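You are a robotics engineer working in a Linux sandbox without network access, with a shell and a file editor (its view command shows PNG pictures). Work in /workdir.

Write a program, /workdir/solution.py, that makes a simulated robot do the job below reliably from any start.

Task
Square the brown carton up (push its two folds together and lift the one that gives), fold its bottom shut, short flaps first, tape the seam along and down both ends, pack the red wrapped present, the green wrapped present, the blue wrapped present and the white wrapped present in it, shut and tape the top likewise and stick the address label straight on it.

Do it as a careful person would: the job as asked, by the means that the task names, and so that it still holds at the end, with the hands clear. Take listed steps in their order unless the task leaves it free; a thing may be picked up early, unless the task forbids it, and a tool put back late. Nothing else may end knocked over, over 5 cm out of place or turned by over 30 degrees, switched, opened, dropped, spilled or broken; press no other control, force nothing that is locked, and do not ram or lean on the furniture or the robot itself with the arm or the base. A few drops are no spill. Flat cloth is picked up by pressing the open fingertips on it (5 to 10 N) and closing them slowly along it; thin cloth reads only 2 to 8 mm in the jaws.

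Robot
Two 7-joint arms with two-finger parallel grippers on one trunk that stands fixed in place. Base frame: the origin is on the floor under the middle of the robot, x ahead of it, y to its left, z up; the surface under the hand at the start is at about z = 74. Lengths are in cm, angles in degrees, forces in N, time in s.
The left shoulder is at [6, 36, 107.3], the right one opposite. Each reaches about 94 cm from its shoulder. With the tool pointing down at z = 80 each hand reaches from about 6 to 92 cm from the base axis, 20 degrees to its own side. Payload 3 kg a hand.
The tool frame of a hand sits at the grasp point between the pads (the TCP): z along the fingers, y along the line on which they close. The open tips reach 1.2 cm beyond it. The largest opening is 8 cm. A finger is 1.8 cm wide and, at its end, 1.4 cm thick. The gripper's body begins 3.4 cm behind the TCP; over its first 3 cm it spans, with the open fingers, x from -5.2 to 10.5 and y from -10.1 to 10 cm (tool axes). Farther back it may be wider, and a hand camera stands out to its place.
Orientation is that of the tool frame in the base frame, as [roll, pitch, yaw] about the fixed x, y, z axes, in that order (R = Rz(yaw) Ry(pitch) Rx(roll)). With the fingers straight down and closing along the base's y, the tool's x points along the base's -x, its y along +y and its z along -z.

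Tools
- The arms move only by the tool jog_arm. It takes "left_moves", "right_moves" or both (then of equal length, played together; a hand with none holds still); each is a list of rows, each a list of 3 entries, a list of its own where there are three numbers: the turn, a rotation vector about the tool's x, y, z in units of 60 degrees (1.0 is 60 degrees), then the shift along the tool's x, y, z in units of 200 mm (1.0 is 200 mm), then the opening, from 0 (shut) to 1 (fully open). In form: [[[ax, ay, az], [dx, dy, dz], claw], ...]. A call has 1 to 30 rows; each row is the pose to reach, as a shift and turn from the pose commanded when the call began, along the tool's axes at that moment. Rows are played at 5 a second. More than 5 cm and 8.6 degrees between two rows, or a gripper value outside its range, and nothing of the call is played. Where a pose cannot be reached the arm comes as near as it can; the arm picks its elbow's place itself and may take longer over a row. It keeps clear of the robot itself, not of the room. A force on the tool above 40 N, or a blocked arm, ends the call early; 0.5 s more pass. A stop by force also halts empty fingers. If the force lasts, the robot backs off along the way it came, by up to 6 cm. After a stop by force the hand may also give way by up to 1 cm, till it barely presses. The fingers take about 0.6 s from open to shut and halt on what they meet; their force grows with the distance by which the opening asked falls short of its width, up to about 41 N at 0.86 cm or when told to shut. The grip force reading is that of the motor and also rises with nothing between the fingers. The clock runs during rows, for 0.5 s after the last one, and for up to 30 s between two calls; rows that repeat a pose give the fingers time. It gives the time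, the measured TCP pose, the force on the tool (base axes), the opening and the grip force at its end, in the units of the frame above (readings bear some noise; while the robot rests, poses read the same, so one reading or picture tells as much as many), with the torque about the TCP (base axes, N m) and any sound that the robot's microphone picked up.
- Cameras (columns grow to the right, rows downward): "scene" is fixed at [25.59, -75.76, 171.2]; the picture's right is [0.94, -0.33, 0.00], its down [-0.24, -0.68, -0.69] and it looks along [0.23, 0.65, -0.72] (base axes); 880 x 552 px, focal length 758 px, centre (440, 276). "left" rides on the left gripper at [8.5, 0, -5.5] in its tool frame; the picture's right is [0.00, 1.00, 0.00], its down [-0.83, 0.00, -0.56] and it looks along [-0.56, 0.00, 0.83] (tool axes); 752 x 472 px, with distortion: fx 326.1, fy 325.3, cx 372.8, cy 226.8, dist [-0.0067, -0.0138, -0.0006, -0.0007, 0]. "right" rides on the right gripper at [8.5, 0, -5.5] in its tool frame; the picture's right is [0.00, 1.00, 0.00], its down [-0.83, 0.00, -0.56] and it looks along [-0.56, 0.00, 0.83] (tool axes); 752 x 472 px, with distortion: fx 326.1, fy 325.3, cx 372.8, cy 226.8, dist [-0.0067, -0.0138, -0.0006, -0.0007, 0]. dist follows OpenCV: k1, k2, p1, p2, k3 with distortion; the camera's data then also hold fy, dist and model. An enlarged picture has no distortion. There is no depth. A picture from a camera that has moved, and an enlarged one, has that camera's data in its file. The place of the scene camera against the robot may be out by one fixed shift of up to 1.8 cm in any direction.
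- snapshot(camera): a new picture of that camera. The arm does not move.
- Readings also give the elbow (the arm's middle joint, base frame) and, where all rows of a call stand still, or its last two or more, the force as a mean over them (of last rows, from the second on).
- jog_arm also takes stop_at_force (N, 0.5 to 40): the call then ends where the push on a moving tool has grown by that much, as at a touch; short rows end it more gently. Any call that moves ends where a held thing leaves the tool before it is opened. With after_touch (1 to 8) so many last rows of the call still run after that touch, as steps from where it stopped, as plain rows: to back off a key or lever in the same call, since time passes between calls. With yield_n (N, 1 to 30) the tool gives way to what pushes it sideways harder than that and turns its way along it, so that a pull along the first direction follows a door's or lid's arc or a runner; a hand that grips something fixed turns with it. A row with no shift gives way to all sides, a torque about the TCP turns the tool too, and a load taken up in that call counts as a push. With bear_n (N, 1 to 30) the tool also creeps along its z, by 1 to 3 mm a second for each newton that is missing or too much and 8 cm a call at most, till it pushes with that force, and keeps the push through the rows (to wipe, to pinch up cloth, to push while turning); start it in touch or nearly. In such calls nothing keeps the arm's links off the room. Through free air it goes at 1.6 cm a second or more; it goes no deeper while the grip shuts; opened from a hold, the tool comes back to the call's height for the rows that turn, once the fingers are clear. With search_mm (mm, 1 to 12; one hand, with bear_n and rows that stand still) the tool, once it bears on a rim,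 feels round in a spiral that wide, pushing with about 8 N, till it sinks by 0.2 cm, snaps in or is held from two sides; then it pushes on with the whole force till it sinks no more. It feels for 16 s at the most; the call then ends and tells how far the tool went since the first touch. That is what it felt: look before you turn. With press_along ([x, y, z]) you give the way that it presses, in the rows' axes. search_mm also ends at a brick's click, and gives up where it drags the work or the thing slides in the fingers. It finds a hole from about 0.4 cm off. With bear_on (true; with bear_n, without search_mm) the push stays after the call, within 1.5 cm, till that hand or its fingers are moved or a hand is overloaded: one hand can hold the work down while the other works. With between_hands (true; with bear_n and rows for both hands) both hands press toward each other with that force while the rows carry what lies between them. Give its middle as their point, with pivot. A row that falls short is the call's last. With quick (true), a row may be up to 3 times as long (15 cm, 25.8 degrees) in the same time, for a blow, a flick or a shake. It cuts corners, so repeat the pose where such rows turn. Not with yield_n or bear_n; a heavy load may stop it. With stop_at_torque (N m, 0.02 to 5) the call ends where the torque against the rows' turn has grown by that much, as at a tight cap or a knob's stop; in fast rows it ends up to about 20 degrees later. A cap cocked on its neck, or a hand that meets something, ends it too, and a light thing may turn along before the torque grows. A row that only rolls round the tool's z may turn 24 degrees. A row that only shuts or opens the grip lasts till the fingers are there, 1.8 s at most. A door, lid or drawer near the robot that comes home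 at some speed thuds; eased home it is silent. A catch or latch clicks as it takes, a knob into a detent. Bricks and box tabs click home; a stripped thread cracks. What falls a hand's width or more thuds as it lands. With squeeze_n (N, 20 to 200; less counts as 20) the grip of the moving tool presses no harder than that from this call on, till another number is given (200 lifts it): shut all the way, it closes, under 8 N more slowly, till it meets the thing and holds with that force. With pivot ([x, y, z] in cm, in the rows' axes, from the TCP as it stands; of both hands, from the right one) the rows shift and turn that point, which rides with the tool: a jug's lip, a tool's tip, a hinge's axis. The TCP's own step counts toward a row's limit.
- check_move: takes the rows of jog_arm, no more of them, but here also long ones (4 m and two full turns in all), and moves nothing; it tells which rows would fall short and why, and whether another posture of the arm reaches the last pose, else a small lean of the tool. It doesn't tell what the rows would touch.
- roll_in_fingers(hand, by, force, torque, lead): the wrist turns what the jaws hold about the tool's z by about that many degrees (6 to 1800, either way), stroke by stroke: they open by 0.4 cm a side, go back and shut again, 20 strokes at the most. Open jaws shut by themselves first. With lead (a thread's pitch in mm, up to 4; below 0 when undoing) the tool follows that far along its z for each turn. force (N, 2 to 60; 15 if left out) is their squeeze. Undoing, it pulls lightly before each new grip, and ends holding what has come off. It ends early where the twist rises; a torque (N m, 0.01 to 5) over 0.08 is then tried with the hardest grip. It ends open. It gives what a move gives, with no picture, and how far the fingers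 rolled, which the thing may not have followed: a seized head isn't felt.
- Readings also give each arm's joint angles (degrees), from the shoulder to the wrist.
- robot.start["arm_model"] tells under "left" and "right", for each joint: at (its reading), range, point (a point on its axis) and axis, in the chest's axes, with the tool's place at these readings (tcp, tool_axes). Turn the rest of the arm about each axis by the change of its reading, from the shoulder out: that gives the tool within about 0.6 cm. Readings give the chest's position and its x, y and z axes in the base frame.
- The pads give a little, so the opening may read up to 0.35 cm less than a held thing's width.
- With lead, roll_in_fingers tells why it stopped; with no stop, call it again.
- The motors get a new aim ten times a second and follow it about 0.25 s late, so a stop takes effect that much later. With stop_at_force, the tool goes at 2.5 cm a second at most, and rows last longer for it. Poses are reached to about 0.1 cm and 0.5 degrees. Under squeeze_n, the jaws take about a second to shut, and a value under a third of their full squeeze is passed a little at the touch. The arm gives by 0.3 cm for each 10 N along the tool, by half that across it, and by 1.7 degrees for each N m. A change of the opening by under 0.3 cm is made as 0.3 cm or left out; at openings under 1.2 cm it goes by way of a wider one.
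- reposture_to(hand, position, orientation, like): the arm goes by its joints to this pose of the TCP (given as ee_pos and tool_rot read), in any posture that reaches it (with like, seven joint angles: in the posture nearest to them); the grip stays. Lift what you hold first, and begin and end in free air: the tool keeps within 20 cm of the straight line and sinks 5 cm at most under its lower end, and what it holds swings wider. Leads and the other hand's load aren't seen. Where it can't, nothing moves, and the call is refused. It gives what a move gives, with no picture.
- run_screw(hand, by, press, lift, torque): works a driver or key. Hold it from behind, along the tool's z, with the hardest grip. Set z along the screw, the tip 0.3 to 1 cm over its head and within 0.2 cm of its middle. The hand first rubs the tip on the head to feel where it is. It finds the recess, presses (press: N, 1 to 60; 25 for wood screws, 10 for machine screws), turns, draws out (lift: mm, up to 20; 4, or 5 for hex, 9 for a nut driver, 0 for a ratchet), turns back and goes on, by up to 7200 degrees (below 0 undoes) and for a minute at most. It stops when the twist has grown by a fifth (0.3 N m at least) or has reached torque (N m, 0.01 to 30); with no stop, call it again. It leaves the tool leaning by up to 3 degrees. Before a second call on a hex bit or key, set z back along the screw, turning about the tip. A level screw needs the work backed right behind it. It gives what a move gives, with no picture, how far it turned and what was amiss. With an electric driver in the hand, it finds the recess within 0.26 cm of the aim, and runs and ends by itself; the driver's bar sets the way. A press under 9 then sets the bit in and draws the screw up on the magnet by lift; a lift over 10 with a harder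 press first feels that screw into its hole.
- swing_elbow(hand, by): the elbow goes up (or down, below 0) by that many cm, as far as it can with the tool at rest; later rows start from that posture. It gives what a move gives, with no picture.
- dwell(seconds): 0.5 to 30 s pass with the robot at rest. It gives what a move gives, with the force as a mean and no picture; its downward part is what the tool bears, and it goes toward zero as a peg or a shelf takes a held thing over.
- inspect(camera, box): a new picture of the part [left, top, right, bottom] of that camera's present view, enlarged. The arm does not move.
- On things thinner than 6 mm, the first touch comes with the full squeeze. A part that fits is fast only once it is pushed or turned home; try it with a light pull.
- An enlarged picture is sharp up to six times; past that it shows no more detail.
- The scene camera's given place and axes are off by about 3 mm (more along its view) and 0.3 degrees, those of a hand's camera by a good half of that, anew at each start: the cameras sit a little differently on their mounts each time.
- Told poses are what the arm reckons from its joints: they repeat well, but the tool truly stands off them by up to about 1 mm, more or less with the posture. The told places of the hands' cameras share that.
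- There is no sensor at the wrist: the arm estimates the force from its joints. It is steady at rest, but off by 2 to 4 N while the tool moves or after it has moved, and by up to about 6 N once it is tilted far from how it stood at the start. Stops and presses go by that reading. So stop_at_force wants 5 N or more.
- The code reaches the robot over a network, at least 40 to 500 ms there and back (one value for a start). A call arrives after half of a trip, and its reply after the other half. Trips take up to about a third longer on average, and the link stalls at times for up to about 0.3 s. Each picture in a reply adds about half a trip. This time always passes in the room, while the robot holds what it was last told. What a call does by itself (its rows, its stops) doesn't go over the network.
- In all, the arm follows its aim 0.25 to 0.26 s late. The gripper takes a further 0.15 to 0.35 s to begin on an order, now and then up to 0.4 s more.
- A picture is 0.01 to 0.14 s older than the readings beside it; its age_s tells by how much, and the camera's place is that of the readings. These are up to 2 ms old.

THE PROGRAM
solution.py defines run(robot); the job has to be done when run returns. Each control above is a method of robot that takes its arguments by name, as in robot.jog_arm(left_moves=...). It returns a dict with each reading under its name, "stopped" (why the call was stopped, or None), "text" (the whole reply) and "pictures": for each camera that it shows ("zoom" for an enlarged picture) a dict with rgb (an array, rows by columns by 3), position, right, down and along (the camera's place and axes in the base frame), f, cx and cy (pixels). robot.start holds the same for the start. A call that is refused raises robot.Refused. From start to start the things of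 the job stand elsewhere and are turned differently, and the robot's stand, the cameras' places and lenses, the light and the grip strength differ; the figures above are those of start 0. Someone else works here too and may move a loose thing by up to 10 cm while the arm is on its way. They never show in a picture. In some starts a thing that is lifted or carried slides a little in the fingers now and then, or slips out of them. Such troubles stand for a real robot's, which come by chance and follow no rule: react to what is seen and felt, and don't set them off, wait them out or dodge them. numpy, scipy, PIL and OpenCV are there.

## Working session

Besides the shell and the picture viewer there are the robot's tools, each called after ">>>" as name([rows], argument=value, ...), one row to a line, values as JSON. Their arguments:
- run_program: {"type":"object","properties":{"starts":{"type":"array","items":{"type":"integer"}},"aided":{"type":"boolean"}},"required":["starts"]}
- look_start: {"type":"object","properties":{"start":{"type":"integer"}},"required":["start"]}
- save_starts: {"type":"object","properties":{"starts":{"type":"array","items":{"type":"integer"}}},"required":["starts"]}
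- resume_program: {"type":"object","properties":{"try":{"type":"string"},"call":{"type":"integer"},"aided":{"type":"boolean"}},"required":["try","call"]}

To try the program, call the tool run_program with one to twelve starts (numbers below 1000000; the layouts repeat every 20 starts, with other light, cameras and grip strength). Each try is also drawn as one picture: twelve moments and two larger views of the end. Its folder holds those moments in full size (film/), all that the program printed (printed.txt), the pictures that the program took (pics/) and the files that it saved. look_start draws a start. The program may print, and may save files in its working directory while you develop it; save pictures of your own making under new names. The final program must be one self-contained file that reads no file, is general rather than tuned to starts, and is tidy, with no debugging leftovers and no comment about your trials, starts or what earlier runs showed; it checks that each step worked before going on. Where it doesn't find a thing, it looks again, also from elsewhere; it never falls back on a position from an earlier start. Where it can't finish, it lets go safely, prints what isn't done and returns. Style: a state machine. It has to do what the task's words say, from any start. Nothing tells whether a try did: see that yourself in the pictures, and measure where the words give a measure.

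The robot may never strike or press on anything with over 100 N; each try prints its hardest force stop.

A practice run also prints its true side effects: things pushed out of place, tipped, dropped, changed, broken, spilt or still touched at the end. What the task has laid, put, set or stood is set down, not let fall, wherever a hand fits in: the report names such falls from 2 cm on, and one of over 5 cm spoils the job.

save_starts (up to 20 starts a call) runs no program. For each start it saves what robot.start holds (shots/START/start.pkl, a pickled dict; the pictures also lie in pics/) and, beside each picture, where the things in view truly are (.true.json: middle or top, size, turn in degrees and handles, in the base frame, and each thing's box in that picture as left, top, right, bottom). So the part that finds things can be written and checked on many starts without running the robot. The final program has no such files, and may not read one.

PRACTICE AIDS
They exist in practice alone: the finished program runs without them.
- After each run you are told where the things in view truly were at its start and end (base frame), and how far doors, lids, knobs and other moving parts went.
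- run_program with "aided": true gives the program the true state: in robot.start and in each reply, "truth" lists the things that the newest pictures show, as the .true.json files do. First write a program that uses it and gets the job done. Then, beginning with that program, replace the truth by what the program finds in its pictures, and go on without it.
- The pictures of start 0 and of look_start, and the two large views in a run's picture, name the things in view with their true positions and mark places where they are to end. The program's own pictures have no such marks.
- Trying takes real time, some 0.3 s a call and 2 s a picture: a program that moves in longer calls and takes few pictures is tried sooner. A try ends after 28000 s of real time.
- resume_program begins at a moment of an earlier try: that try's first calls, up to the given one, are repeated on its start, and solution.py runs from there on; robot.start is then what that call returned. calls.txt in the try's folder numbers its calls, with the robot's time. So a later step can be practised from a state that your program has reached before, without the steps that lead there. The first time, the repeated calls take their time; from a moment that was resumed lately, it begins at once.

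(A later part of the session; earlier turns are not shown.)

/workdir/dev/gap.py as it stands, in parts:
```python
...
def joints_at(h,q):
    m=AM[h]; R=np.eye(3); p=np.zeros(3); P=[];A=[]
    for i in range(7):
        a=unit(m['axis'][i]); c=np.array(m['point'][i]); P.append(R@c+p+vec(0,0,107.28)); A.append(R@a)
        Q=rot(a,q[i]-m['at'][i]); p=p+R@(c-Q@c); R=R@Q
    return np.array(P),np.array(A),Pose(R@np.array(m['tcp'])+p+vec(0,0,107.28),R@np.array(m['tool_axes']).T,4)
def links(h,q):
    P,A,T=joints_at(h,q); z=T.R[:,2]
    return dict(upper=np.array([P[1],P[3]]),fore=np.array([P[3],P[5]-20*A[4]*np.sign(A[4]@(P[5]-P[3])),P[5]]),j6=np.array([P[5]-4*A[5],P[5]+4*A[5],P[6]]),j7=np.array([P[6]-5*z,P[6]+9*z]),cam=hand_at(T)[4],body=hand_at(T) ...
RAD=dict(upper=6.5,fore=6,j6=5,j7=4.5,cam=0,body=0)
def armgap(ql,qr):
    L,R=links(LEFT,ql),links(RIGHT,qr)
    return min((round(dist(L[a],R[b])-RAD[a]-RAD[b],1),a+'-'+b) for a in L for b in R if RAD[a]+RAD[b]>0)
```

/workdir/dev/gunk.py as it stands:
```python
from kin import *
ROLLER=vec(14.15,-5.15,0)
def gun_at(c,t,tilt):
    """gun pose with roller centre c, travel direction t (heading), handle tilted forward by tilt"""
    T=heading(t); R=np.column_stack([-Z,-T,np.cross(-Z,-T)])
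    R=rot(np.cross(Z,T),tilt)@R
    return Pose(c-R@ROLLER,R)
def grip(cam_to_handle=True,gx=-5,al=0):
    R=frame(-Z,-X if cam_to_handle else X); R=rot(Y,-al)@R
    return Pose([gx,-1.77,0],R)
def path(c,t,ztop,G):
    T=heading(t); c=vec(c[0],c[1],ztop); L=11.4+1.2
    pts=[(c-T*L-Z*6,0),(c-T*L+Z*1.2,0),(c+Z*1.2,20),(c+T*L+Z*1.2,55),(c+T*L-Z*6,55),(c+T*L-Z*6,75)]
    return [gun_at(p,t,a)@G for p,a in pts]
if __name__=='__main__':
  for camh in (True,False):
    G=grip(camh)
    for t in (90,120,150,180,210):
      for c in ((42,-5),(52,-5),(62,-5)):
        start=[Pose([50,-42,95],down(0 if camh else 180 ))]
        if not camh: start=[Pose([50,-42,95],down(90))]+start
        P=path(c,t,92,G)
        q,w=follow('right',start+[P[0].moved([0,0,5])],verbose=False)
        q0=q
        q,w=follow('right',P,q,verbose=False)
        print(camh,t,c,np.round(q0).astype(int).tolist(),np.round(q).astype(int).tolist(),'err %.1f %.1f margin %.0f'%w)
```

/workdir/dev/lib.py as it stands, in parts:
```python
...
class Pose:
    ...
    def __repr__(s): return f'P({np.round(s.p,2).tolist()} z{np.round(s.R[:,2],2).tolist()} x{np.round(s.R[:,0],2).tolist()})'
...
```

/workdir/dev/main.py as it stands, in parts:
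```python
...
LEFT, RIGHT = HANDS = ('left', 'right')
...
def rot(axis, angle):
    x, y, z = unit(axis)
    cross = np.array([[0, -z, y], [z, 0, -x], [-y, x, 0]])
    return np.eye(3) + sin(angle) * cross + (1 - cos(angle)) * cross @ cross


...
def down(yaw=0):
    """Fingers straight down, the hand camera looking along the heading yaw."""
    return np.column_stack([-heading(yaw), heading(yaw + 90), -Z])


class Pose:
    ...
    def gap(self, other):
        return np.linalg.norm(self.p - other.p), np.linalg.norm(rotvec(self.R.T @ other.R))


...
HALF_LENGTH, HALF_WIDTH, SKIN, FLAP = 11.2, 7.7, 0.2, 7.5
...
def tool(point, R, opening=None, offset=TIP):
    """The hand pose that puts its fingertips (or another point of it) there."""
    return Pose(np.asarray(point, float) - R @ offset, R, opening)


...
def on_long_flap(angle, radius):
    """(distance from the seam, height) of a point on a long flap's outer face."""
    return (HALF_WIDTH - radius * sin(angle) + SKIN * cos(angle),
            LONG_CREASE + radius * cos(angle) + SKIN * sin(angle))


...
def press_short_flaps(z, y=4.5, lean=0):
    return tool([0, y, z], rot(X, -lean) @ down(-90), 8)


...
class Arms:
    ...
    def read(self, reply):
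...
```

```bash
cd /workdir; sed -n '/>fold_long_flaps/,$p' runs/047_start10/log.txt | cut -c1-260 | head -50; echo; sed -n '/>fold_long_flaps/,$p' runs/045_start10/log.txt | cut -c1-260 | head -30; sed -n 40,62p dev/job.py; sed -n 160,171p dev/job.py
```

```text
== >fold_long_flaps #46 t97 
#47 t100  turn_carton:1127 fold_long_flaps:1160 | l[49.3,12.2,113.0] F[-1,1,-1] o8.0 q[6,-13,21,123,5,68,-40] | r[62.1,-14.9,101.1] F[0,-1,0] o3.98 q[-6,14,28,112,-8,56,-65]
#48 t102  turn_carton:1129 fold_long_flaps:1160 | r[62.0,-14.9,97.1] F[2,0,1] o3.98 q[-5,17,27,114,-10,51,-64]
#49 t104  turn_carton:1129 fold_long_flaps:1160 | r[62.0,-14.9,97.2] F[1,0,1] o0.35 q[-5,17,27,114,-10,52,-64]
#50 t108  turn_carton:1132 fold_long_flaps:1160 | r[57.5,-20.8,97.2] F[1,-1,1] o0.31 q[-3,6,19,128,-2,47,-3]
#51 t109  turn_carton:1135 fold_long_flaps:1160 | r[57.5,-20.8,97.2] F[1,0,1] o4.02 q[-3,6,19,128,-2,47,-3]
#52 t112  views_across:995 measure:1003 | l[49.3,-1.7,119.2] F[-1,1,0] o8.0 q[12,2,30,99,-1,79,-23] | r[49.3,-25.3,119.3] F[1,1,0] o7.96 q[-3,-22,14,123,5,78,-56]
#53 snapshot left views_across:997 measure:1003
#54 snapshot right views_across:997 measure:1003
==  #54 carton [54.4,-13.5,21.0] z91 sh5 L[3,-4] S[60,60] m0.83 | err [-0.1,0.1,0.0] 0.0 th87 [1,-2,62,60]
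#55 t115  fold_long_flaps:1162 | l[52.8,-9.4,103.4] F[0,2,0] o8.0 q[16,23,33,97,-13,64,-16] | r[57.5,-21.8,104.2] F[1,-1,0] o0.0 q[3,2,7,121,22,63,-112]
#56 t116  fold_long_flaps:1164 | l[52.8,-9.4,98.4] F[-3,2,1] o8.0 q[17,26,31,100,-16,58,-15] | r[57.5,-21.7,101.2] F[0,-1,0] o0.0 q[3,4,7,123,22,59,-114]
#57 t119  fold_long_flaps:1165 | l[52.9,-9.5,91.4] F[-2,2,7] o8.0 q[18,32,29,103,-19,50,-13]
#58 t120  fold_long_flaps:1166 | r[57.6,-21.8,100.4] F[-2,-2,14] o0.0 q[3,5,7,123,22,58,-114]
#59 t122  fold_long_flaps:1167 | r[56.3,-18.7,99.6] F[0,-3,13] o0.0 q[1,8,8,122,38,64,-123] armgap 1.0 j6-j7
== #59 ['fold_long_flaps:1167'] armgap 1.0 j6-j7
#60 t124  fold_long_flaps:1168 | l[52.2,-7.8,101.9] F[-1,-1,0] o8.0 q[9,16,35,111,-7,46,-22]
#61 t126  fold_long_flaps:1169 | l[50.6,-3.6,98.5] F[-4,0,2] o0.0 q[-5,10,49,133,45,12,-70]
#62 t128  fold_long_flaps:1170 | r[55.9,-17.0,99.4] F[0,-5,10] o0.12 q[0,8,9,123,43,66,-126] stopped in row 7 (right hand): the force on the tool passed its limit at 52 N (the readings are from after the stop); the commande
== #62 ['fold_long_flaps:1170'] stopped in row 7 (right hand): the force on the tool passed its limit at 52 N (the readings are from after the stop); the commande
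== TROUBLE #62 fold_long_flaps stopped in row 7 (right hand): the force on the tool passed its limit at 52 N (the readings are from after the stop)
#63 t133  let_go:1415 | l[52.9,-9.4,91.6] F[-1,1,9] o7.96 q[18,32,30,102,-19,51,-13] | r[56.9,-20.2,99.3] F[1,3,-2] o0.0 q[2,6,8,124,28,59,-117]
#64 t137  let_go:1415 | l[52.8,-9.3,103.4] F[0,1,-2] o7.96 q[16,23,33,98,-13,64,-17] | r[57.5,-21.6,103.8] F[0,-1,-3] o0.0 q[3,2,7,121,22,62,-112]
#65 t139  rise:1411 let_go:1415 | l[52.8,-9.3,103.3] F[0,1,-1] o7.96 q[16,23,33,98,-13,64,-17] | r[57.4,-21.6,103.8] F[0,-1,-3] o0.0 q[3,2,7,121,22,62,-112]
== >look_again #65 t139 
#66 t141  views_across:995 measure:1003 | l[48.9,-1.6,119.1] F[-3,0,0] o7.96 q[9,1,33,100,0,79,-24] | r[48.8,-25.1,118.9] F[1,1,-1] o8.0 q[-1,-22,13,124,5,78,-55]
#67 snapshot left views_across:997 measure:1003
#68 snapshot right views_across:997 measure:1003
==  #68 carton [54.1,-10.6,18.0] z91 sh2 L[3,11] S[60,60] m0.89 | err [-0.0,0.1,0.0] -0.0 th90 [1,11,74,78]
== >fold_long_flaps #68 t141 
#69 t144  turn_carton:1127 fold_long_flaps:1160 | l[49.4,12.3,113.0] F[0,0,0] o7.96 q[3,-13,23,123,6,69,-41] | r[56.0,-16.8,100.7] F[2,0,0] o4.06 q[-3,2,24,126,-1,52,4]
#70 t146  turn_carton:1129 fold_long_flaps:1160 | r[56.0,-16.8,96.8] F[1,-1,0] o4.06 q[-2,6,24,128,-3,47,5]
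#71 t148  turn_carton:1129 fold_long_flaps:1160 | r[56.0,-16.8,96.8] F[1,-1,0] o0.31 q[-2,6,24,128,-3,47,5]
#72 t152  turn_carton:1132 fold_long_flaps:1160 | r[57.1,-19.7,96.8] F[1,0,2] o0.31 q[-4,6,22,128,-3,47,-1]
#73 t154  turn_carton:1135 fold_long_flaps:1160 | r[57.0,-19.7,96.7] F[2,0,0] o4.02 q[-4,6,22,128,-3,46,-1]
#74 t156  views_across:995 measure:1003 | l[49.4,-1.6,119.1] F[0,-1,-1] o7.96 q[10,2,32,99,-1,79,-24] | r[49.2,-25.2,118.9] F[0,0,-2] o8.0 q[-4,-22,15,123,6,78,-56]
#75 snapshot left views_across:997 measure:1003
#76 snapshot right views_across:997 measure:1003
==  #76 carton [54.1,-11.7,21.0] z91 sh3 L[3,6] S[61,61] m0.88 | err [-0.1,0.1,0.0] 0.0 th89 [1,6,62,68]
#77 t159  turn_carton:1127 fold_long_flaps:1160 | l[49.4,12.4,113.0] F[-2,0,2] o7.96 q[1,-13,25,123,6,69,-41] | r[56.5,-18.1,100.7] F[2,0,2] o3.98 q[-5,2,25,126,-1,52,0]
#78 t162  turn_carton:1129 fold_long_flaps:1160 | r[56.5,-18.2,96.8] F[1,0,0] o3.98 q[-5,6,24,128,-4,46,1]
#79 t163  turn_carton:1129 fold_long_flaps:1160 | r[56.5,-18.2,96.7] F[0,0,1] o0.31 q[-5,6,24,128,-4,46,1]
#80 t167  turn_carton:1132 fold_long_flaps:1160 | r[57.3,-20.0,96.8] F[2,0,0] o0.31 q[-6,6,23,128,-4,46,-1]
#81 t168  turn_carton:1135 fold_long_flaps:1160 | r[57.3,-20.0,96.7] F[3,0,0] o4.02 q[-6,6,23,128,-4,46,-1]
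#82 t171  views_across:995 measure:1003 | l[49.4,-1.7,119.1] F[0,2,-2] o7.96 q[8,2,34,99,-1,79,-23] | r[49.2,-25.2,118.8] F[2,0,-1] o7.96 q[-5,-22,16,123,6,78,-56]
#83 snapshot left views_across:997 measure:1003
#84 snapshot right views_across:997 measure:1003
==  #84 carton [54.6,-12.6,20.7] z91 sh3 L[3,4] S[61,61] m0.87 | err [-0.1,0.0,0.0] -0.3 th90 [1,5,62,64]
#85 t174  fold_long_flaps:1162 | l[53.1,-8.4,103.3] F[1,1,1] o7.96 q[14,22,33,99,-13,63,-18] | r[57.2,-19.8,103.8] F[1,-1,-1] o0.0 q[1,2,10,121,24,63,-112]
#86 t175  fold_long_flaps:1164 | l[53.0,-8.3,98.4] F[-1,0,2] o7.96 q[15,25,32,102,-15,57,-16] | r[57.2,-19.8,100.7] F[0,0,1] o0.0 q[1,5,10,123,25,59,-113]

== >fold_long_flaps #46 t98 
#47 t101  turn_carton:1088 fold_long_flaps:1119 | l[49.9,12.5,113.2] F[-1,-1,1] o8.0 q[6,-12,20,122,4,69,-40] | r[62.6,-14.0,101.1] F[2,-1,0] o4.02 q[20,13,2,110,-1,56,-70]
#48 t103  turn_carton:1090 fold_long_flaps:1119 | r[62.7,-14.0,97.1] F[1,0,2] o4.02 q[19,16,2,112,-1,51,-70]
#49 t104  turn_carton:1090 fold_long_flaps:1119 | r[62.7,-14.0,97.1] F[1,0,2] o0.35 q[19,16,2,112,-1,52,-70]
#50 t109  turn_carton:1093 fold_long_flaps:1119 | r[58.0,-20.4,97.2] F[2,-2,1] o0.31 q[22,6,-5,126,1,48,-5]
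#51 t110  turn_carton:1096 fold_long_flaps:1119 | r[58.0,-20.4,97.2] F[2,-1,0] o4.02 q[22,6,-5,126,1,48,-5]
#52 t113  views_across:953 measure:961 | l[49.9,-1.5,119.3] F[-2,0,2] o8.0 q[13,3,28,98,-1,80,-24] | r[49.9,-25.1,119.3] F[2,-1,-1] o8.0 q[27,-20,-11,121,-4,78,-48]
#53 snapshot left views_across:955 measure:961
#54 snapshot right views_across:955 measure:961
==  #54 carton [55.0,-13.2,20.8] z91 sh5 L[2,-3] S[57,57] m0.87 | err [-0.1,0.1,0.0] -0.2 th87 fB0 bB-1 lB56 rB57 fT1 bT0 lT-1 rT1
#55 t116  fold_long_flaps:1121 | l[53.5,-9.2,103.4] F[-1,1,1] o8.0 q[17,23,31,96,-13,64,-18] | r[65.1,-18.7,104.2] F[2,-1,-1] o0.0 q[27,16,-17,103,26,68,-132]
#56 t117  fold_long_flaps:1122 | l[53.5,-9.2,98.6] F[-2,-1,2] o8.0 q[18,26,30,99,-15,59,-17] | r[65.1,-18.7,101.2] F[1,0,-1] o0.0 q[26,18,-17,105,27,65,-134]
#57 t120  fold_long_flaps:1123 | l[53.5,-9.3,92.4] F[-1,0,6] o7.96 q[19,31,28,102,-18,52,-15]
#58 t121  fold_long_flaps:1124 | r[65.2,-18.8,100.4] F[-1,-2,13] o0.0 q[26,18,-16,106,28,64,-134]
#59 t124  fold_long_flaps:1125 | r[63.7,-14.8,99.1] F[1,0,10] o0.0 q[24,19,-13,106,38,65,-139]
#60 t126  fold_long_flaps:1126 | l[49.2,-9.2,103.5] F[-2,1,0] o8.0 q[17,17,32,104,-10,61,-16]
#61 t129  fold_long_flaps:1128 | l[46.7,-9.7,105.1] F[-2,0,0] o8.0 q[32,10,22,112,-28,56,90]
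#62 t132  fold_long_flaps:1129 | r[62.4,-11.4,93.3] F[1,-3,12] o0.0 q[28,24,-13,109,42,58,-140]
#63 t133  fold_long_flaps:1130 | l[46.7,-9.8,99.0] F[-1,1,-1] o8.0 q[33,15,21,115,-33,50,94]
#64 t135  fold_long_flaps:1131 | l[47.5,-11.8,99.0] F[-2,2,0] o8.0 q[34,18,21,110,-33,52,94] left hand out of reach, approached as far as the arm can:row 4 (row 4: the arm would meet the other arm; short by 0.4 cm and 0.0 degrees)
== #64 ['fold_long_flaps:1131'] left hand out of reach, approached as far as the arm can:row 4 (row 4: the arm would meet the other arm; short by 0.4 cm and 0.0 degrees)
== TROUBLE #64 fold_long_flaps left hand out of reach, approached as far as the arm can
#65 t137  let_go:1373 | l[47.5,-11.7,103.4] F[-2,0,1] o8.0 q[33,15,22,108,-30,57,91] | r[62.3,-11.3,103.2] F[3,0,-3] o0.0 q[28,16,-13,106,36,67,-133]
== END #65 t137 real292 elbow35/54 margin(25, 'lJ7#64') done1
    both(short_pose,(-4,12)); both(short_pose,(-3.5,4),step=2); b.snap('right'); b.show('start')
    both(short_arc,*[(a,) for a in np.linspace(0,45,9)]); b.snap('right'); b.show('45')
    both(short_arc,*[(a,) for a in np.linspace(45,90,9)[1:]],(100,4.3),(110,4.1),(120,4.0),step=0.6); b.snap('right'); b.show('120')
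    both(short_arc,(90,),(60,),(40,),step=1.0); both(short_pose,(0,12))
def pinch_turn(b,K,K2,hand='right',side=-1):
    """K, K2: carton frames at the height of the short creases; pinches the long flap at y=side*7.7"""
    G=Pose([0,side*7.7,5.9],down(0) if hand=='right' else down(180))
    b.go(**{hand:[(K@G.moved([0,0,8]),4),(K@G,4)]},step=3); b.grip(hand,0)
    up=vec(0,0,0.6)
    b.go(**{hand:[(K.toward(K2,f)@G).moved(up) for f in np.linspace(0,1,13)]})
    b.go(**{hand:K2@G}); b.grip(hand,4); b.go(**{hand:K2@G.moved([0,0,8])})
def long_pose(K,side,s,z,T=45,u=0):
    R=rot(X,-side*T)@down(-90*side)
    return (K@tool([u,side*(7.5-s),z+0.35],R),0)
def long_arc(K,side,a,r=4.5,T=45):
    t=np.radians(a); m=vec(np.cos(t),-np.sin(t)); e=0.9*vec(np.cos(np.radians(T)),np.sin(np.radians(T)))
    corner=r*vec(np.sin(t),np.cos(t))-0.4*m
    return long_pose(K,side,*(corner-e*np.clip(m@e*3,-1,1)),T=T)
def edge_pose(K,side,a,r,T=25): return long_pose(K,side,r*np.sin(np.radians(a))-0.5,r*np.cos(np.radians(a))-0.14,T)
def start_long(b,K,h,side):
    b.go(**{h:edge_pose(K,side,0,6.8)},step=0.3,stop_at_force=8)
    r=(K.inv()@b.aim[h]@TIP)[2]-0.21; log('r',r)
    b.go(**{h:[edge_pose(K,side,a,r-0.4) for a in np.linspace(0,30,10)]+[long_arc(K,side,a,r,T) for a,r,T in zip(np.linspace(35,65,8),np.linspace(6.8,6.4,8),np.linspace(27,55,8))]})
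        both(splay_pose,(a,),step=0.5); both(long_pose,(2.8,6,12)); b.snap('left'); b.show(f'nudge {a}')
    both(long_pose,(2.8,12,15))
def flap_point(a,r):
    """(inward, up) from the long crease to the outer face of a flap at angle a, r along it"""
    t=np.radians(a); return r*vec(np.sin(t),np.cos(t))+0.2*vec(-np.cos(t),np.sin(t))
def rim_pose(K,a,dz,T=20,u=6.5,r=7.5):
    s,z=flap_point(a,r)
    return (K@tool([u,-7.7+s,0.35+z+dz],rot(X,T)@down(90)),0)
def sweep_pose(K,a,dz=0,out=0,x=-6,r=6.0):
    s,z=flap_point(a,r); c=float(np.interp(a,[0,50,90],[8,7,4.5]))
    return (K@tool([x,7.7-s-c/2+out,0.35+z+dz],rot(Y,-15)@down(0),vec(0.9,0,1.2)),c)
def fold_long2(b,K):
```

```bash
cd /workdir; sed -n '/^#85 /,$p' runs/047_start10/log.txt | cut -c1-250 | head -24; echo; cat runs/047_start3/brief.txt | cut -c1-200 | tail -32
```

```text
#85 t174  fold_long_flaps:1162 | l[53.1,-8.4,103.3] F[1,1,1] o7.96 q[14,22,33,99,-13,63,-18] | r[57.2,-19.8,103.8] F[1,-1,-1] o0.0 q[1,2,10,121,24,63,-112]
#86 t175  fold_long_flaps:1164 | l[53.0,-8.3,98.4] F[-1,0,2] o7.96 q[15,25,32,102,-15,57,-16] | r[57.2,-19.8,100.7] F[0,0,1] o0.0 q[1,5,10,123,25,59,-113]
#87 t177  fold_long_flaps:1165 | l[53.0,-8.5,91.3] F[-2,0,6] o8.0 q[16,31,31,104,-20,50,-13]
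#88 t179  fold_long_flaps:1166 | r[57.2,-19.7,100.2] F[-7,0,20] o0.0 q[1,5,10,123,25,58,-114]
== #88 ['fold_long_flaps:1166'] r[-7,0,20]
#89 t181  fold_long_flaps:1167 | r[56.5,-17.6,99.1] F[-2,-1,9] o0.0 q[0,8,11,123,38,62,-122] armgap 1.0 j6-j7
== #89 ['fold_long_flaps:1167'] armgap 1.0 j6-j7
#90 t183  fold_long_flaps:1168 | l[52.4,-6.8,101.8] F[-2,2,-1] o7.96 q[6,16,38,112,-7,46,-23]
#91 t185  fold_long_flaps:1169 | l[50.7,-2.5,98.5] F[0,0,2] o0.0 q[-8,10,51,134,47,12,-73]
#92 t188  fold_long_flaps:1170 | r[55.6,-15.1,93.3] F[1,2,12] o0.0 q[-3,18,13,122,51,65,-134]
#93 t193  fold_long_flaps:1172 | l[53.7,-9.9,94.2] F[-5,2,18] o0.0 q[-15,45,66,126,30,-15,-76] armgap -1.8 j7-j7
== #93 ['fold_long_flaps:1172'] armgap -1.8 j7-j7
== #94 gap 2.0 
#94 t196  fold_long_flaps:1173 | l[52.5,-6.9,97.8] F[-3,1,0] o0.0 q[2,17,43,128,32,10,-60] | r[56.6,-18.0,97.5] F[1,1,-2] o0.0 q[-1,10,11,123,38,61,-123]
#95 t199  views_across:995 measure:1003 | l[49.1,-0.5,119.0] F[-3,-1,0] o7.96 q[3,0,38,101,0,79,-25] | r[49.0,-24.1,118.9] F[0,0,-2] o7.96 q[-5,-22,18,123,6,78,-55]
#96 snapshot left views_across:997 measure:1003
#97 snapshot right views_across:997 measure:1003
==  #97 carton [57.6,-20.5,20.8] z91 sh3 L[17,48] S[85,85] m0.87 | err [-0.0,0.1,0.0] -0.2 th89 [15,47,85,88]
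== TROUBLE #97 fold_long_flaps the long flaps did not fold
#98 t201  rise:1411 let_go:1415 | l[49.1,-0.6,119.0] F[-2,-1,1] o7.96 q[3,0,38,101,0,79,-25] | r[49.0,-24.1,118.8] F[1,0,0] o7.96 q[-5,-22,18,123,6,78,-55]
== >look_again #98 t201 
#99 t203  views_across:995 measure:1003 | l[52.2,-8.5,119.1] F[-1,1,0] o7.96 q[12,18,40,81,-11,84,-14] | r[52.0,-32.1,118.9] F[3,-1,1] o7.96 q[-8,-18,12,120,4,78,-63]
#100 snapshot left views_across:997 measure:1003
#101 snapshot right views_across:997 measure:1003

TROUBLE #117 fold_long_flaps the carton is not seen as expected
#118 gap 1.4 
>look_again #118 t233 
#119 gap 1.4 
 #121 carton [60.6,2.6,-15.2] z91 sh-3 L[-72,90] S[84,77] m0.43 | err [0.2,-2.9,4.8] -0.2 th88 [7,49,85,88]
#122 gap 1.4 
 #124 carton [59.2,2.5,-15.2] z91 sh-7 L[-51,89] S[87,78] m0.46 | err [-1.1,-3.4,4.8] -0.2 th88 [7,49,85,88]
TROUBLE #124 look_again the carton is not seen as expected
#125 gap 1.4 
>look_again #125 t240 
#126 gap 1.4 
 #128 carton [60.6,2.7,-15.4] z91 sh-3 L[-84,89] S[84,76] m0.52 | err [0.2,-2.9,4.8] -0.4 th88 [7,49,85,88]
#129 gap 1.4 
 #131 carton [59.2,2.5,-15.2] z91 sh-7 L[-50,89] S[87,78] m0.46 | err [-1.1,-3.4,4.8] -0.2 th88 [7,49,85,88]
TROUBLE #131 look_again the carton is not seen as expected
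#132 gap 1.4 
>look_again #132 t245 
#133 gap 1.4 
 #135 carton [60.6,2.6,-15.1] z91 sh-3 L[-71,90] S[85,77] m0.42 | err [0.2,-2.9,4.8] -0.1 th88 [7,49,85,88]
#136 gap 1.4 
 #138 carton [59.2,2.5,-15.2] z91 sh-7 L[-51,89] S[87,78] m0.46 | err [-1.1,-3.4,4.8] -0.2 th88 [7,49,85,88]
TROUBLE #138 look_again the carton is not seen as expected
#139 gap 1.4 
>look_again #139 t251 
#140 gap 1.4 
 #142 carton [60.6,2.6,-15.1] z91 sh-3 L[-71,90] S[85,77] m0.42 | err [0.2,-2.9,4.8] -0.1 th88 [7,49,85,88]
#143 gap 1.4 
 #145 carton [59.2,2.5,-15.2] z91 sh-7 L[-50,89] S[87,78] m0.45 | err [-1.1,-3.4,4.8] -0.2 th88 [7,49,85,88]
TROUBLE #145 look_again the carton is not seen as expected
#146 gap 1.4 
#147 gap 1.4 
END #147 t259 real505 elbow37/59 margin(35, 'lJ4#31') done1
```

```bash
cd /workdir/dev; cat > /tmp/a.py <<'E'
import sys; sys.path.insert(0,'/workdir/dev')
from gap import *
np.set_printoptions(precision=1,suppress=True)
for ql,qr in (([-15,45,66,126,30,-15,-76],[-3,18,13,122,51,65,-134]),([18,32,29,103,-19,50,-13],[1,8,8,122,38,64,-123])):
    for h,q in ((LEFT,ql),(RIGHT,qr)):
        P,A,T=joints_at(h,q); print(h,T.p,T.R[:,2]); print(P[3:])
    print(armgap(ql,qr))
E
python3 /tmp/a.py; cat /workdir/runs/026*/log.txt | cut -c1-200 | head -40
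```

```text
left [ 53.5 -10.3  94.6] [ 0.3 -0.7 -0.6]
[[ 31.8  35.1 127.2]
 [ 39.4   3.2 105.7]
 [ 39.4   3.2 105.7]
 [ 50.8  -3.  100.8]]
right [ 55.5 -14.9  93. ] [-0.3  0.7 -0.6]
[[ 23.5 -35.1 134.8]
 [ 54.  -28.3 111. ]
 [ 54.  -28.3 111. ]
 [ 58.3 -22.1  99.4]]
(np.float64(-2.3), 'j7-j7')
left [52.9 -9.2 90.9] [-0. -0. -1.]
[[ 26.5  25.1 130.3]
 [ 48.   -1.9 111.5]
 [ 48.   -1.9 111.5]
 [ 52.9  -9.2 100.9]]
right [ 56.8 -18.7  99.5] [-0.2  0.5 -0.8]
[[ 18.5 -34.6 137.4]
 [ 52.7 -28.9 119.1]
 [ 52.7 -28.9 119.1]
 [ 58.8 -24.1 107.6]]
(np.float64(1.3), 'j6-j7')
#98 t=149.0  
    r P([73.13, -5.08, 106.18] z[-0.25, 0.97, -0.0] x[-0.0, 0.0, 1.0]) err [0.05, 0.06, 0.13] 0.4 F[1.1, -2.5, -8.8] M[0.04, -0.04, 0.02] o2.18 g33.6 q[-20, 54, 43, 77, 58, 77, 64]
#99 t=150.1 dwell 
    l P([49.79, -12.66, 93.52] z[0.33, 0.08, -0.94] x[-0.91, -0.25, -0.34]) err [0.05, -0.0, 0.38] 0.5 F[-1.0, -0.8, 11.5] M[0.11, 0.16, 0.07] o4.91 g0.0 q[-68, -54, 110, 108, 43, 48, 42]
    r P([73.13, -5.09, 106.19] z[-0.25, 0.97, -0.0] x[-0.0, 0.0, 1.0]) err [0.05, 0.05, 0.14] 0.4 F[1.2, -2.5, -8.6] M[0.03, -0.05, 0.03] o2.18 g33.8 q[-20, 54, 43, 77, 58, 77, 64]
#100 t=151.4  
    r P([72.32, -5.24, 106.2] z[-0.25, 0.97, -0.0] x[-0.0, 0.0, 1.0]) err [0.02, 0.1, 0.15] 0.4 F[1.8, 0.5, -6.3] M[-0.11, 0.13, 0.18] o2.18 g34.0 q[-21, 52, 44, 80, 59, 77, 62]
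#101 t=152.2  
    r P([72.06, -5.33, 106.24] z[-0.25, 0.97, -0.0] x[-0.0, 0.0, 1.0]) err [0.05, 0.08, 0.19] 0.4 F[2.4, -0.2, -6.3] M[-0.01, -0.08, 0.23] o2.18 g34.2 q[-21, 52, 44, 80, 59, 77, 62]
#102 t=153.1  
    r P([71.78, -5.38, 106.26] z[-0.25, 0.97, -0.0] x[-0.01, 0.0, 1.0]) err [0.06, 0.1, 0.21] 0.8 F[5.7, 0.6, -8.3] M[0.19, -0.34, 0.3] o2.18 g34.0 q[-22, 51, 44, 81, 59, 76, 61]
#103 t=153.9  {'heard': 'rip'}
    r P([71.6, -5.51, 106.24] z[-0.24, 0.97, -0.0] x[-0.02, -0.0, 1.0]) err [0.17, 0.04, 0.19] 1.4 F[7.5, 0.3, -7.9] M[0.3, -0.79, 0.28] o2.18 g33.6 q[-22, 51, 44, 82, 59, 76, 60]
#104 t=156.5  
    r P([71.6, -5.43, 110.93] z[-0.25, 0.97, -0.0] x[-0.01, 0.0, 1.0]) err [0.08, 0.1, 0.18] 0.5 F[4.7, 0.5, -7.7] M[0.16, -0.32, 0.08] o2.18 g34.1 q[-23, 48, 46, 82, 60, 77, 64]
#105 t=158.4  
    r P([71.02, -5.58, 112.03] z[-0.25, 0.97, -0.0] x[-0.0, 0.0, 1.0]) err [0.08, 0.09, 0.18] 0.3 F[3.2, -0.1, -7.4] M[0.04, -0.05, 0.31] o2.18 g33.7 q[-24, 46, 46, 83, 61, 77, 65]
#106 t=160.8  {'heard': 'rip, rip'}
    r P([66.73, -6.67, 112.05] z[-0.24, 0.97, 0.0] x[-0.0, -0.0, 1.0]) err [0.06, 0.07, 0.2] 0.1 F[3.8, -0.2, -0.2] M[0.04, 0.09, 0.16] o2.18 g33.9 q[-30, 38, 48, 95, 65, 78, 60]
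  [107] truth : red tape gun [68.3, -6.0, 107.2] y81.0 t90 | back T 1.8 | front T 2.1 | right T 1.1 | back wall 92.3 | right wall 87.7 | back B 90.0 | front B 90.0 | left B 89.7 | right B 89.7 | brown
#108 t=163.7  {'heard': 'rip'}
    r P([61.84, -7.88, 112.06] z[-0.25, 0.97, -0.0] x[-0.0, 0.0, 1.0]) err [0.02, 0.07, 0.21] 0.2 F[3.5, 0.7, 1.4] M[-0.12, 0.03, 0.26] o2.18 g34.0 q[-36, 29, 51, 107, 70, 79, 56]
  [109] truth : red tape gun [63.5, -7.2, 107.2] y96.0 t90 | back T 1.7 | front T 2.1 | right T 1.1 | back wall 92.3 | right wall 87.7 | back B 90.0 | front B 90.0 | left B 89.7 | right B 89.7 | brown
SAVED g call 109
#110 t=165.8  
    l P([49.75, -12.57, 99.1] z[0.33, 0.09, -0.94] x[-0.91, -0.24, -0.34]) err [0.01, 0.09, -0.04] 0.1 F[-0.8, -0.3, 1.5] M[0.13, 0.06, -0.04] o4.95 g0.0 q[-66, -51, 104, 106, 39, 53, 43]
  [111] truth : red tape gun [63.5, -7.2, 107.2] y149.0 t90 | right T 1.1 | back wall 92.3 | right wall 87.7 | left wall 87.7 | back B 90.0 | front B 90.0 | left B 89.7 | right B 89.7 | brown carton [
#112 t=169.2  
    l P([61.86, 2.93, 105.2] z[0.01, -0.31, -0.95] x[-0.04, 0.95, -0.31]) err [-0.06, 0.11, -0.04] 0.4 F[-2.2, -0.9, 0.4] M[0.06, -0.21, 0.1] o4.95 g0.0 q[-106, -22, 127, 104, 39, 60, -83]
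  [113] truth : red tape gun [63.1, -6.2, 107.1] y110.0 t103 | back T 2.1 | front T 1.5 | left T -0.7 | back wall 92.3 | right wall 87.7 | left wall 87.7 | back B 90.0 | front B 90.3 | left B 90.0 | r
```

```bash
cd /workdir/dev; python3 - <<'E'
s=open('gap.py').read()
s=s.replace("j6=np.array([P[5]-4*A[5],P[5]+4*A[5],P[6]]),j7=np.array([P[6]-5*z,P[6]+9*z])","j6=np.array([P[5]-4*A[5],P[5]+4*A[5],T.p-21*z]),j7=np.array([T.p-26*z,T.p-14*z])")
open('gap.py','w').write(s)
E
grep -n "def hand_solids" -A16 main.py
cat > /tmp/a.py <<'E'
import sys; sys.path.insert(0,'/workdir/dev')
from gap import *
def edge(angle,T,x=0,rise=-0.5):
    y,z=on_long_flap(angle,FLAP); return tool([x,-y,z+rise],rot(X,T)@down(90),0)
for lean in (0,8):
  for x in (0,4):
    print('lean',lean,'x',x)
    for T in (20,25,30,35,40,45):
        print(T,[gap(press_short_flaps(-0.8,4.5,lean),edge(a,T,x)) for a in (0,20,30,40,45,50,60)].__repr__().replace('np.float64','').replace("'",''))
E
python3 /tmp/a.py
```

```text
473:def hand_solids(opening):
474-    """Convex pieces of a gripper in its tool frame: fingers, body, box, camera, wrist."""
475-    half = opening / 2
476-    finger = np.vstack([box((-0.9, 0.9), (half, half + 1.4), (1.2,)), box((-1, 1), (half, half + 2.9), (-3.4,))])
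477-    camera = np.array([(x, y, z) for x, z in ((7.5, -6.1), (9.3, -4.9), (10.9, -6.9), (9, -9)) for y in (-1.6, 1.6)])
478-    return [finger, finger * (1, -1, 1), box((-1.9, 1.9), (-10.1, 10.1), (-10.5, -3.4)),
479-            box((-5.4, -1.9), (-3, 3), (-8.3, -4.3)), camera, drum(0, 0, 4.4, (-29.5, -11))]
480-
481-
482-def hand_at(pose):
483-    return pose @ hand_solids(pose.opening or 0)
484-
485-
486-# ---------------------------------------------------------------- the carton
487-# Its frame lies in the middle of the upper short creases, x along the long walls. Flap angles count inward
488-# from upright. Side +1 is the long flap at +y, end +1 the short flap at +x.
489-
lean 0 x 0
20 [((4.8), wrist-box), ((2.2), wrist-box), ((1.0), wrist-box), ((0.0), wrist-box), ((0.0), wrist-box), ((0.0), wrist-box), ((0.0), box-f1)]
25 [((5.4), wrist-box), ((2.9), wrist-box), ((1.7), wrist-box), ((0.6), wrist-box), ((0.1), wrist-box), ((0.0), wrist-box), ((0.0), box-f1)]
30 [(6, ), ((3.5), wrist-box), ((2.3), wrist-box), ((1.2), wrist-box), ((0.7), wrist-box), ((0.3), wrist-box), ((0.0), box-f1)]
35 [(6, ), ((3.7), box-f2), ((2.5), box-f2), ((1.4), box-f2), ((0.9), box-f1), ((0.4), box-f1), ((0.0), box-f1)]
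40 [(6, ), ((3.7), box-f1), ((2.5), box-f1), ((1.4), box-f1), ((0.9), box-f1), ((0.5), box-f2), ((0.0), box-f1)]
45 [(6, ), ((3.8), box-f2), ((2.6), box-f2), ((1.5), box-f2), ((1.0), box-f1), ((0.5), box-f1), ((0.0), box-f1)]
lean 0 x 4
20 [((4.9), wrist-box), ((2.4), wrist-box), ((1.3), wrist-box), ((0.2), wrist-box), ((0.0), wrist-box), ((0.0), wrist-box), ((0.0), box-f1)]
25 [((5.5), wrist-box), ((3.0), wrist-box), ((1.9), wrist-box), ((0.8), wrist-box), ((0.3), wrist-box), ((0.0), wrist-box), ((0.0), box-f1)]
30 [(6, ), ((3.6), box-f1), ((2.4), box-f1), ((1.4), box-f1), ((0.9), box-f1), ((0.4), box-f1), ((0.0), box-f1)]
35 [(6, ), ((3.7), box-f1), ((2.5), box-f1), ((1.4), box-f1), ((0.9), box-f1), ((0.4), box-f1), ((0.0), box-f1)]
40 [(6, ), ((3.7), box-f1), ((2.5), box-f1), ((1.4), box-f1), ((0.9), box-f1), ((0.5), box-f1), ((0.0), box-f1)]
45 [(6, ), ((3.8), box-f1), ((2.6), box-f1), ((1.5), box-f1), ((1.0), box-f1), ((0.5), box-f1), ((0.0), box-f1)]
lean 8 x 0
20 [(6, ), ((4.2), wrist-box), ((3.0), wrist-box), ((1.8), wrist-box), ((1.2), wrist-box), ((0.7), wrist-box), ((0.3), wrist-box)]
25 [(6, ), ((4.7), box-f2), ((3.4), box-f2), ((2.2), box-f1), ((1.7), box-f2), ((1.2), box-f1), ((0.9), wrist-box)]
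30 [(6, ), ((4.7), box-f2), ((3.4), box-f1), ((2.3), box-f2), ((1.7), box-f1), ((1.2), box-f1), ((1.0), box-f2)]
35 [(6, ), ((4.7), box-f1), ((3.5), box-f2), ((2.3), box-f1), ((1.8), box-f2), ((1.3), box-f2), ((1.0), box-f1)]
40 [(6, ), ((4.8), box-f1), ((3.5), box-f1), ((2.4), box-f2), ((1.8), box-f1), ((1.3), box-f1), ((1.1), box-f2)]
45 [(6, ), ((4.9), box-f2), ((3.6), box-f1), ((2.4), box-f1), ((1.9), box-f2), ((1.4), box-f2), ((1.1), box-f1)]
lean 8 x 4
20 [(6, ), ((4.3), wrist-box), ((3.1), wrist-box), ((2.0), wrist-box), ((1.4), wrist-box), ((1.0), wrist-box), ((0.6), wrist-box)]
25 [(6, ), ((4.7), box-f1), ((3.4), box-f1), ((2.2), box-f1), ((1.7), box-f1), ((1.2), box-f1), ((0.9), box-f1)]
30 [(6, ), ((4.7), box-f1), ((3.4), box-f1), ((2.3), box-f1), ((1.7), box-f1), ((1.2), box-f1), ((1.0), box-f1)]
35 [(6, ), ((4.7), box-f1), ((3.5), box-f1), ((2.3), box-f1), ((1.8), box-f1), ((1.3), box-f1), ((1.0), box-f1)]
40 [(6, ), ((4.8), box-f1), ((3.5), box-f1), ((2.4), box-f1), ((1.8), box-f1), ((1.3), box-f1), ((1.1), box-f1)]
45 [(6, ), ((4.9), box-f1), ((3.6), box-f1), ((2.4), box-f1), ((1.9), box-f1), ((1.4), box-f1), ((1.1), box-f1)]
```

```bash
cd /workdir; grep -v "gap" runs/047_start5/brief.txt | cut -c1-170 | head -30;  sed -n '/>fold_long_flaps/,$p' runs/047_start5/log.txt | cut -c1-200 | sed -n 8,22p; grep -h "carton \[" runs/04[4-7]*/brief.txt | grep -v "S\[0\|S\[-" | cut -c1-130 | awk '{print $3,$7,$11,$12,$13,$14,$15,$16,$17}' | head -40
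```

```text
>survey #0 t0 
 #3 find_gun  [61.0,-42.4,12.8] 
 #3 find_flat_carton  [55.1,-14.0,-70.7] err[0.1,0.1,0.3] z74.2
>slide_carton #3 t2 
#8 ['slide_carton:1066'] r[-7,-4,19]
#9 ['slide_carton:1067'] r[6,-2,18]
 #12 find_flat_carton  [50.3,-12.8,-88.3] err[-0.0,0.1,-0.3] z74.2
#17 ['slide_carton:1066'] r[-7,-5,21]
 #21 find_flat_carton  [49.7,-13.0,-93.6] err[0.1,0.1,0.4] z74.2
>square #21 t35 
#28 ['square:1084'] l[-1,17,9]
>stand_up #32 t67 
 #36 find_lying_carton  [50.1,-4.3,-93.0,63.8] [50.2,-4.6,74.2]-93.0 th63
 #47 carton [54.6,-12.5,90.3] z91 sh15 L[-1,0] S[4,-1] m0.85 | err [0.6,-0.3,0.0] 0.3 th74 [0,-4,0,0]
>fold_short_flaps #47 t94 
 #57 carton [54.7,-12.0,90.8] z91 sh6 L[-1,-1] S[60,60] m0.83 | err [0.3,-0.2,0.0] -0.2 th88 [1,-4,60,64]
>fold_long_flaps #57 t117 
 #66 carton [54.7,-11.4,21.4] z91 sh7 L[2,-6] S[60,60] m0.77 | err [-0.0,0.4,0.0] 0.4 th87 [1,-4,60,64]
#74 ['fold_long_flaps:1170'] stopped in row 7 (right hand): the force on the tool passed its limit at 42 N (the readings are from after the stop); the commande
TROUBLE #74 fold_long_flaps stopped in row 7 (right hand): the force on the tool passed its limit at 42 N (the readings are from after the stop)
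>look_again #77 t160 
 #81 carton [55.2,-10.3,20.0] z91 sh6 L[2,6] S[60,60] m0.75 | err [0.1,0.5,0.0] -0.0 th88 [0,8,60,87]
>fold_long_flaps #81 t164 
#85 ['fold_long_flaps:1166'] r[-8,1,30]
 #95 carton [59.0,-17.7,19.9] z91 sh2 L[16,47] S[85,85] m0.71 | err [0.5,0.5,0.0] -0.1 th88 [14,48,88,89]
TROUBLE #95 fold_long_flaps the long flaps did not fold
>look_again #96 t195 
 #99 carton [58.8,-17.8,20.7] z91 sh4 L[16,52] S[85,85] m0.72 | err [0.3,0.5,0.0] 0.7 th88 [14,48,88,89]
>fold_long_flaps #99 t198 
#103 ['turn_carton:1132', 'fold_long_flaps:1160'] r[-2,-3,21]
#64 t133 rep views_across:996 measure:1003 | l[49.3,0.3,119.3] F[-1,1,1] o7.95 q[-7,0,46,101,0,79,-26]
#65 snapshot left views_across:997 measure:1003
#66 snapshot right views_across:997 measure:1003
==  #66 carton [54.7,-11.4,21.4] z91 sh7 L[2,-6] S[60,60] m0.77 | err [-0.0,0.4,0.0] 0.4 th87 [1,-4,60,64]
#67 t136  fold_long_flaps:1162 | l[53.0,-7.2,103.5] F[0,0,0] o7.95 q[4,23,44,100,-18,64,-15] | r[58.0,-19.9,104.2] F[0,1,2] o0.0 q[8,3,3,120,22,62,-110]
#68 t137  fold_long_flaps:1164 | l[53.0,-7.2,98.5] F[-1,0,0] o7.95 q[6,26,42,103,-20,58,-13] | r[58.0,-19.9,101.1] F[0,1,0] o0.0 q[9,5,3,122,23,59,-112]
#69 t140  fold_long_flaps:1165 | l[53.0,-7.2,91.5] F[-2,0,6] o8.01 q[8,32,38,106,-25,51,-10]
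#70 t141  fold_long_flaps:1166 | r[58.0,-20.0,100.4] F[-4,-2,14] o0.0 q[8,6,3,122,23,57,-113]
#71 t143  fold_long_flaps:1167 | r[56.9,-16.7,99.6] F[-2,-1,15] o0.0 q[6,8,5,121,39,63,-122] armgap 1.4 j6-j7
== #71 ['fold_long_flaps:1167'] armgap 1.4 j6-j7
#72 t145  fold_long_flaps:1168 | l[52.4,-5.6,102.0] F[1,-2,-1] o7.95 q[-5,17,49,114,-12,46,-20]
#73 t147  fold_long_flaps:1169 | l[50.7,-1.2,98.7] F[-1,-1,2] o0.0 q[-26,11,67,136,38,11,-66]
#74 t149  fold_long_flaps:1170 | r[56.4,-15.1,99.7] F[1,-1,12] o0.03 q[6,9,6,122,43,64,-124] stopped in row 7 (right hand): the force on the tool passed its limit at 42 N (the readings are from after 
== #74 ['fold_long_flaps:1170'] stopped in row 7 (right hand): the force on the tool passed its limit at 42 N (the readings are from after the stop); the commande
== TROUBLE #74 fold_long_flaps stopped in row 7 (right hand): the force on the tool passed its limit at 42 N (the readings are from after the stop)
[54.2,-8.3,90.6] S[3,1] [0.2,-0.2,0.0] 0.6 th73 fB0 bB-4 lB0 rB0
[54.6,-7.7,91.3] S[57,57] [0.2,-0.3,0.0] 0.3 th88 fB1 bB-4 lB56 rB58
[54.8,-7.2,21.1] S[57,57] [-0.1,-0.1,0.0] 0.1 th87 fB0 bB-4 lB55 rB58
[54.7,-14.3,90.0] S[2,0] [0.2,-0.0,0.0] -0.0 th72 fB0 bB-2 lB0 rB0
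[55.0,-14.0,91.8] S[57,57] [0.3,-0.2,0.0] -0.2 th87 fB0 bB-2 lB56 rB57
[54.9,-13.2,21.1] S[57,57] [-0.1,0.1,0.0] 0.1 th87 fB0 bB-2 lB56 rB57
[51.8,-13.8,90.4] S[1,0] [0.1,-0.4,0.0] 0.4 th72 fB-0 bB0 lB0 rB0
[52.1,-14.0,91.3] S[57,57] [-0.0,-0.5,0.0] 0.3 th88 fB-0 bB0 lB57 rB57
[52.3,-12.5,20.9] S[57,57] [0.2,-0.1,0.0] -0.1 th87 fB-0 bB-0 lB57 rB56
[54.7,-14.4,90.2] S[2,0] [0.2,-0.0,0.0] 0.2 th72 fB0 bB-2 lB0 rB0
[55.0,-14.3,91.6] S[57,57] [0.3,-0.2,0.0] -0.4 th88 fB0 bB-2 lB56 rB57
[55.0,-13.2,20.8] S[57,57] [-0.1,0.1,0.0] -0.2 th87 fB0 bB-1 lB56 rB57
[51.7,-13.7,90.3] S[1,0] [0.0,-0.3,0.0] 0.3 th72 fB0 bB-0 lB0 rB0
[51.9,-13.9,91.9] S[57,57] [-0.1,-0.4,0.0] -0.1 th88 fB0 bB-0 lB57 rB57
[52.4,-12.4,20.9] S[57,57] [0.1,-0.1,0.0] -0.1 th87 fB-0 bB-0 lB57 rB57
[60.4,-0.9,90.3] S[2,1] [0.2,-0.1,0.0] 0.3 th72 fB0 bB-0 lB0 rB0
[60.6,-1.1,91.7] S[57,57] [0.2,-0.2,0.0] 0.7 th88 fB0 bB-0 lB58 rB56
[60.7,0.4,0.0] S[57,57] [-0.0,0.1,0.0] 0.0 th87 fB0 bB-0 lB58 rB56
[54.4,-12.6,90.3] S[3,1] [0.4,-0.2,0.0] 0.3 th73 fB0 bB-4 lB0 rB-0
[54.7,-12.0,91.5] S[57,57] [0.3,-0.3,0.0] 0.5 th88 fB0 bB-4 lB56 rB58
[54.5,-11.4,21.5] S[57,57] [-0.1,0.4,0.0] 0.5 th87 fB0 bB-4 lB56 rB58
[54.7,-14.8,90.2] S[2,0] [0.2,0.0,0.0] 0.2 th72 fB0 bB-1 lB0 rB0
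[54.3,-18.8,98.5] S[57,57] [0.2,-0.2,0.0] 0.5 th87 fB0 bB-1 lB62 rB52
[60.4,-0.9,90.2] S[2,1] [0.3,-0.1,0.0] 0.2 th72 fB0 bB0 lB0 rB0
[60.8,-0.8,91.5] S[57,57] [0.2,-0.2,0.0] 0.5 th88 fB0 bB-0 lB57 rB56
[60.6,0.4,0.1] S[57,57] [-0.0,0.1,0.0] 0.1 th87 fB0 bB-0 lB57 rB56
[54.3,-14.9,90.0] S[2,0] [0.2,-0.1,0.0] 0.0 th74 [0,-2,0,0]   
[54.5,-15.1,90.8] S[60,60] [0.3,-0.1,0.0] -0.2 th88 [1,-2,62,60]   
[54.4,-13.5,21.0] S[60,60] [-0.1,0.1,0.0] 0.0 th87 [1,-2,62,60]   
[54.1,-10.6,18.0] S[60,60] [-0.0,0.1,0.0] -0.0 th90 [1,11,74,78]   
[54.1,-11.7,21.0] S[61,61] [-0.1,0.1,0.0] 0.0 th89 [1,6,62,68]   
[54.6,-12.6,20.7] S[61,61] [-0.1,0.0,0.0] -0.3 th90 [1,5,62,64]   
[57.6,-20.5,20.8] S[85,85] [-0.0,0.1,0.0] -0.2 th89 [15,47,85,88]   
[57.7,-20.3,21.2] S[85,85] [0.1,0.2,0.0] 0.2 th89 [15,47,85,88]   
[54.3,-12.4,21.4] S[85,85] [-0.0,0.1,0.0] 0.4 th89 [15,22,81,84]   
[54.3,-12.3,21.6] S[86,85] [-0.1,0.0,0.0] 0.6 th89 [15,25,82,84]   
[57.3,-20.0,21.4] S[85,85] [-0.1,0.0,0.0] 0.4 th88 [16,49,86,88]   
[60.5,-1.0,90.1] S[1,1] [0.3,-0.1,0.0] 0.1 th74 [0,0,0,0]   
[60.7,-1.2,91.3] S[60,60] [0.2,-0.1,0.0] 0.3 th88 [0,0,62,59]   
[60.7,0.4,-0.3] S[60,60] [-0.0,0.2,0.0] -0.3 th87 [0,0,62,59]   
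```

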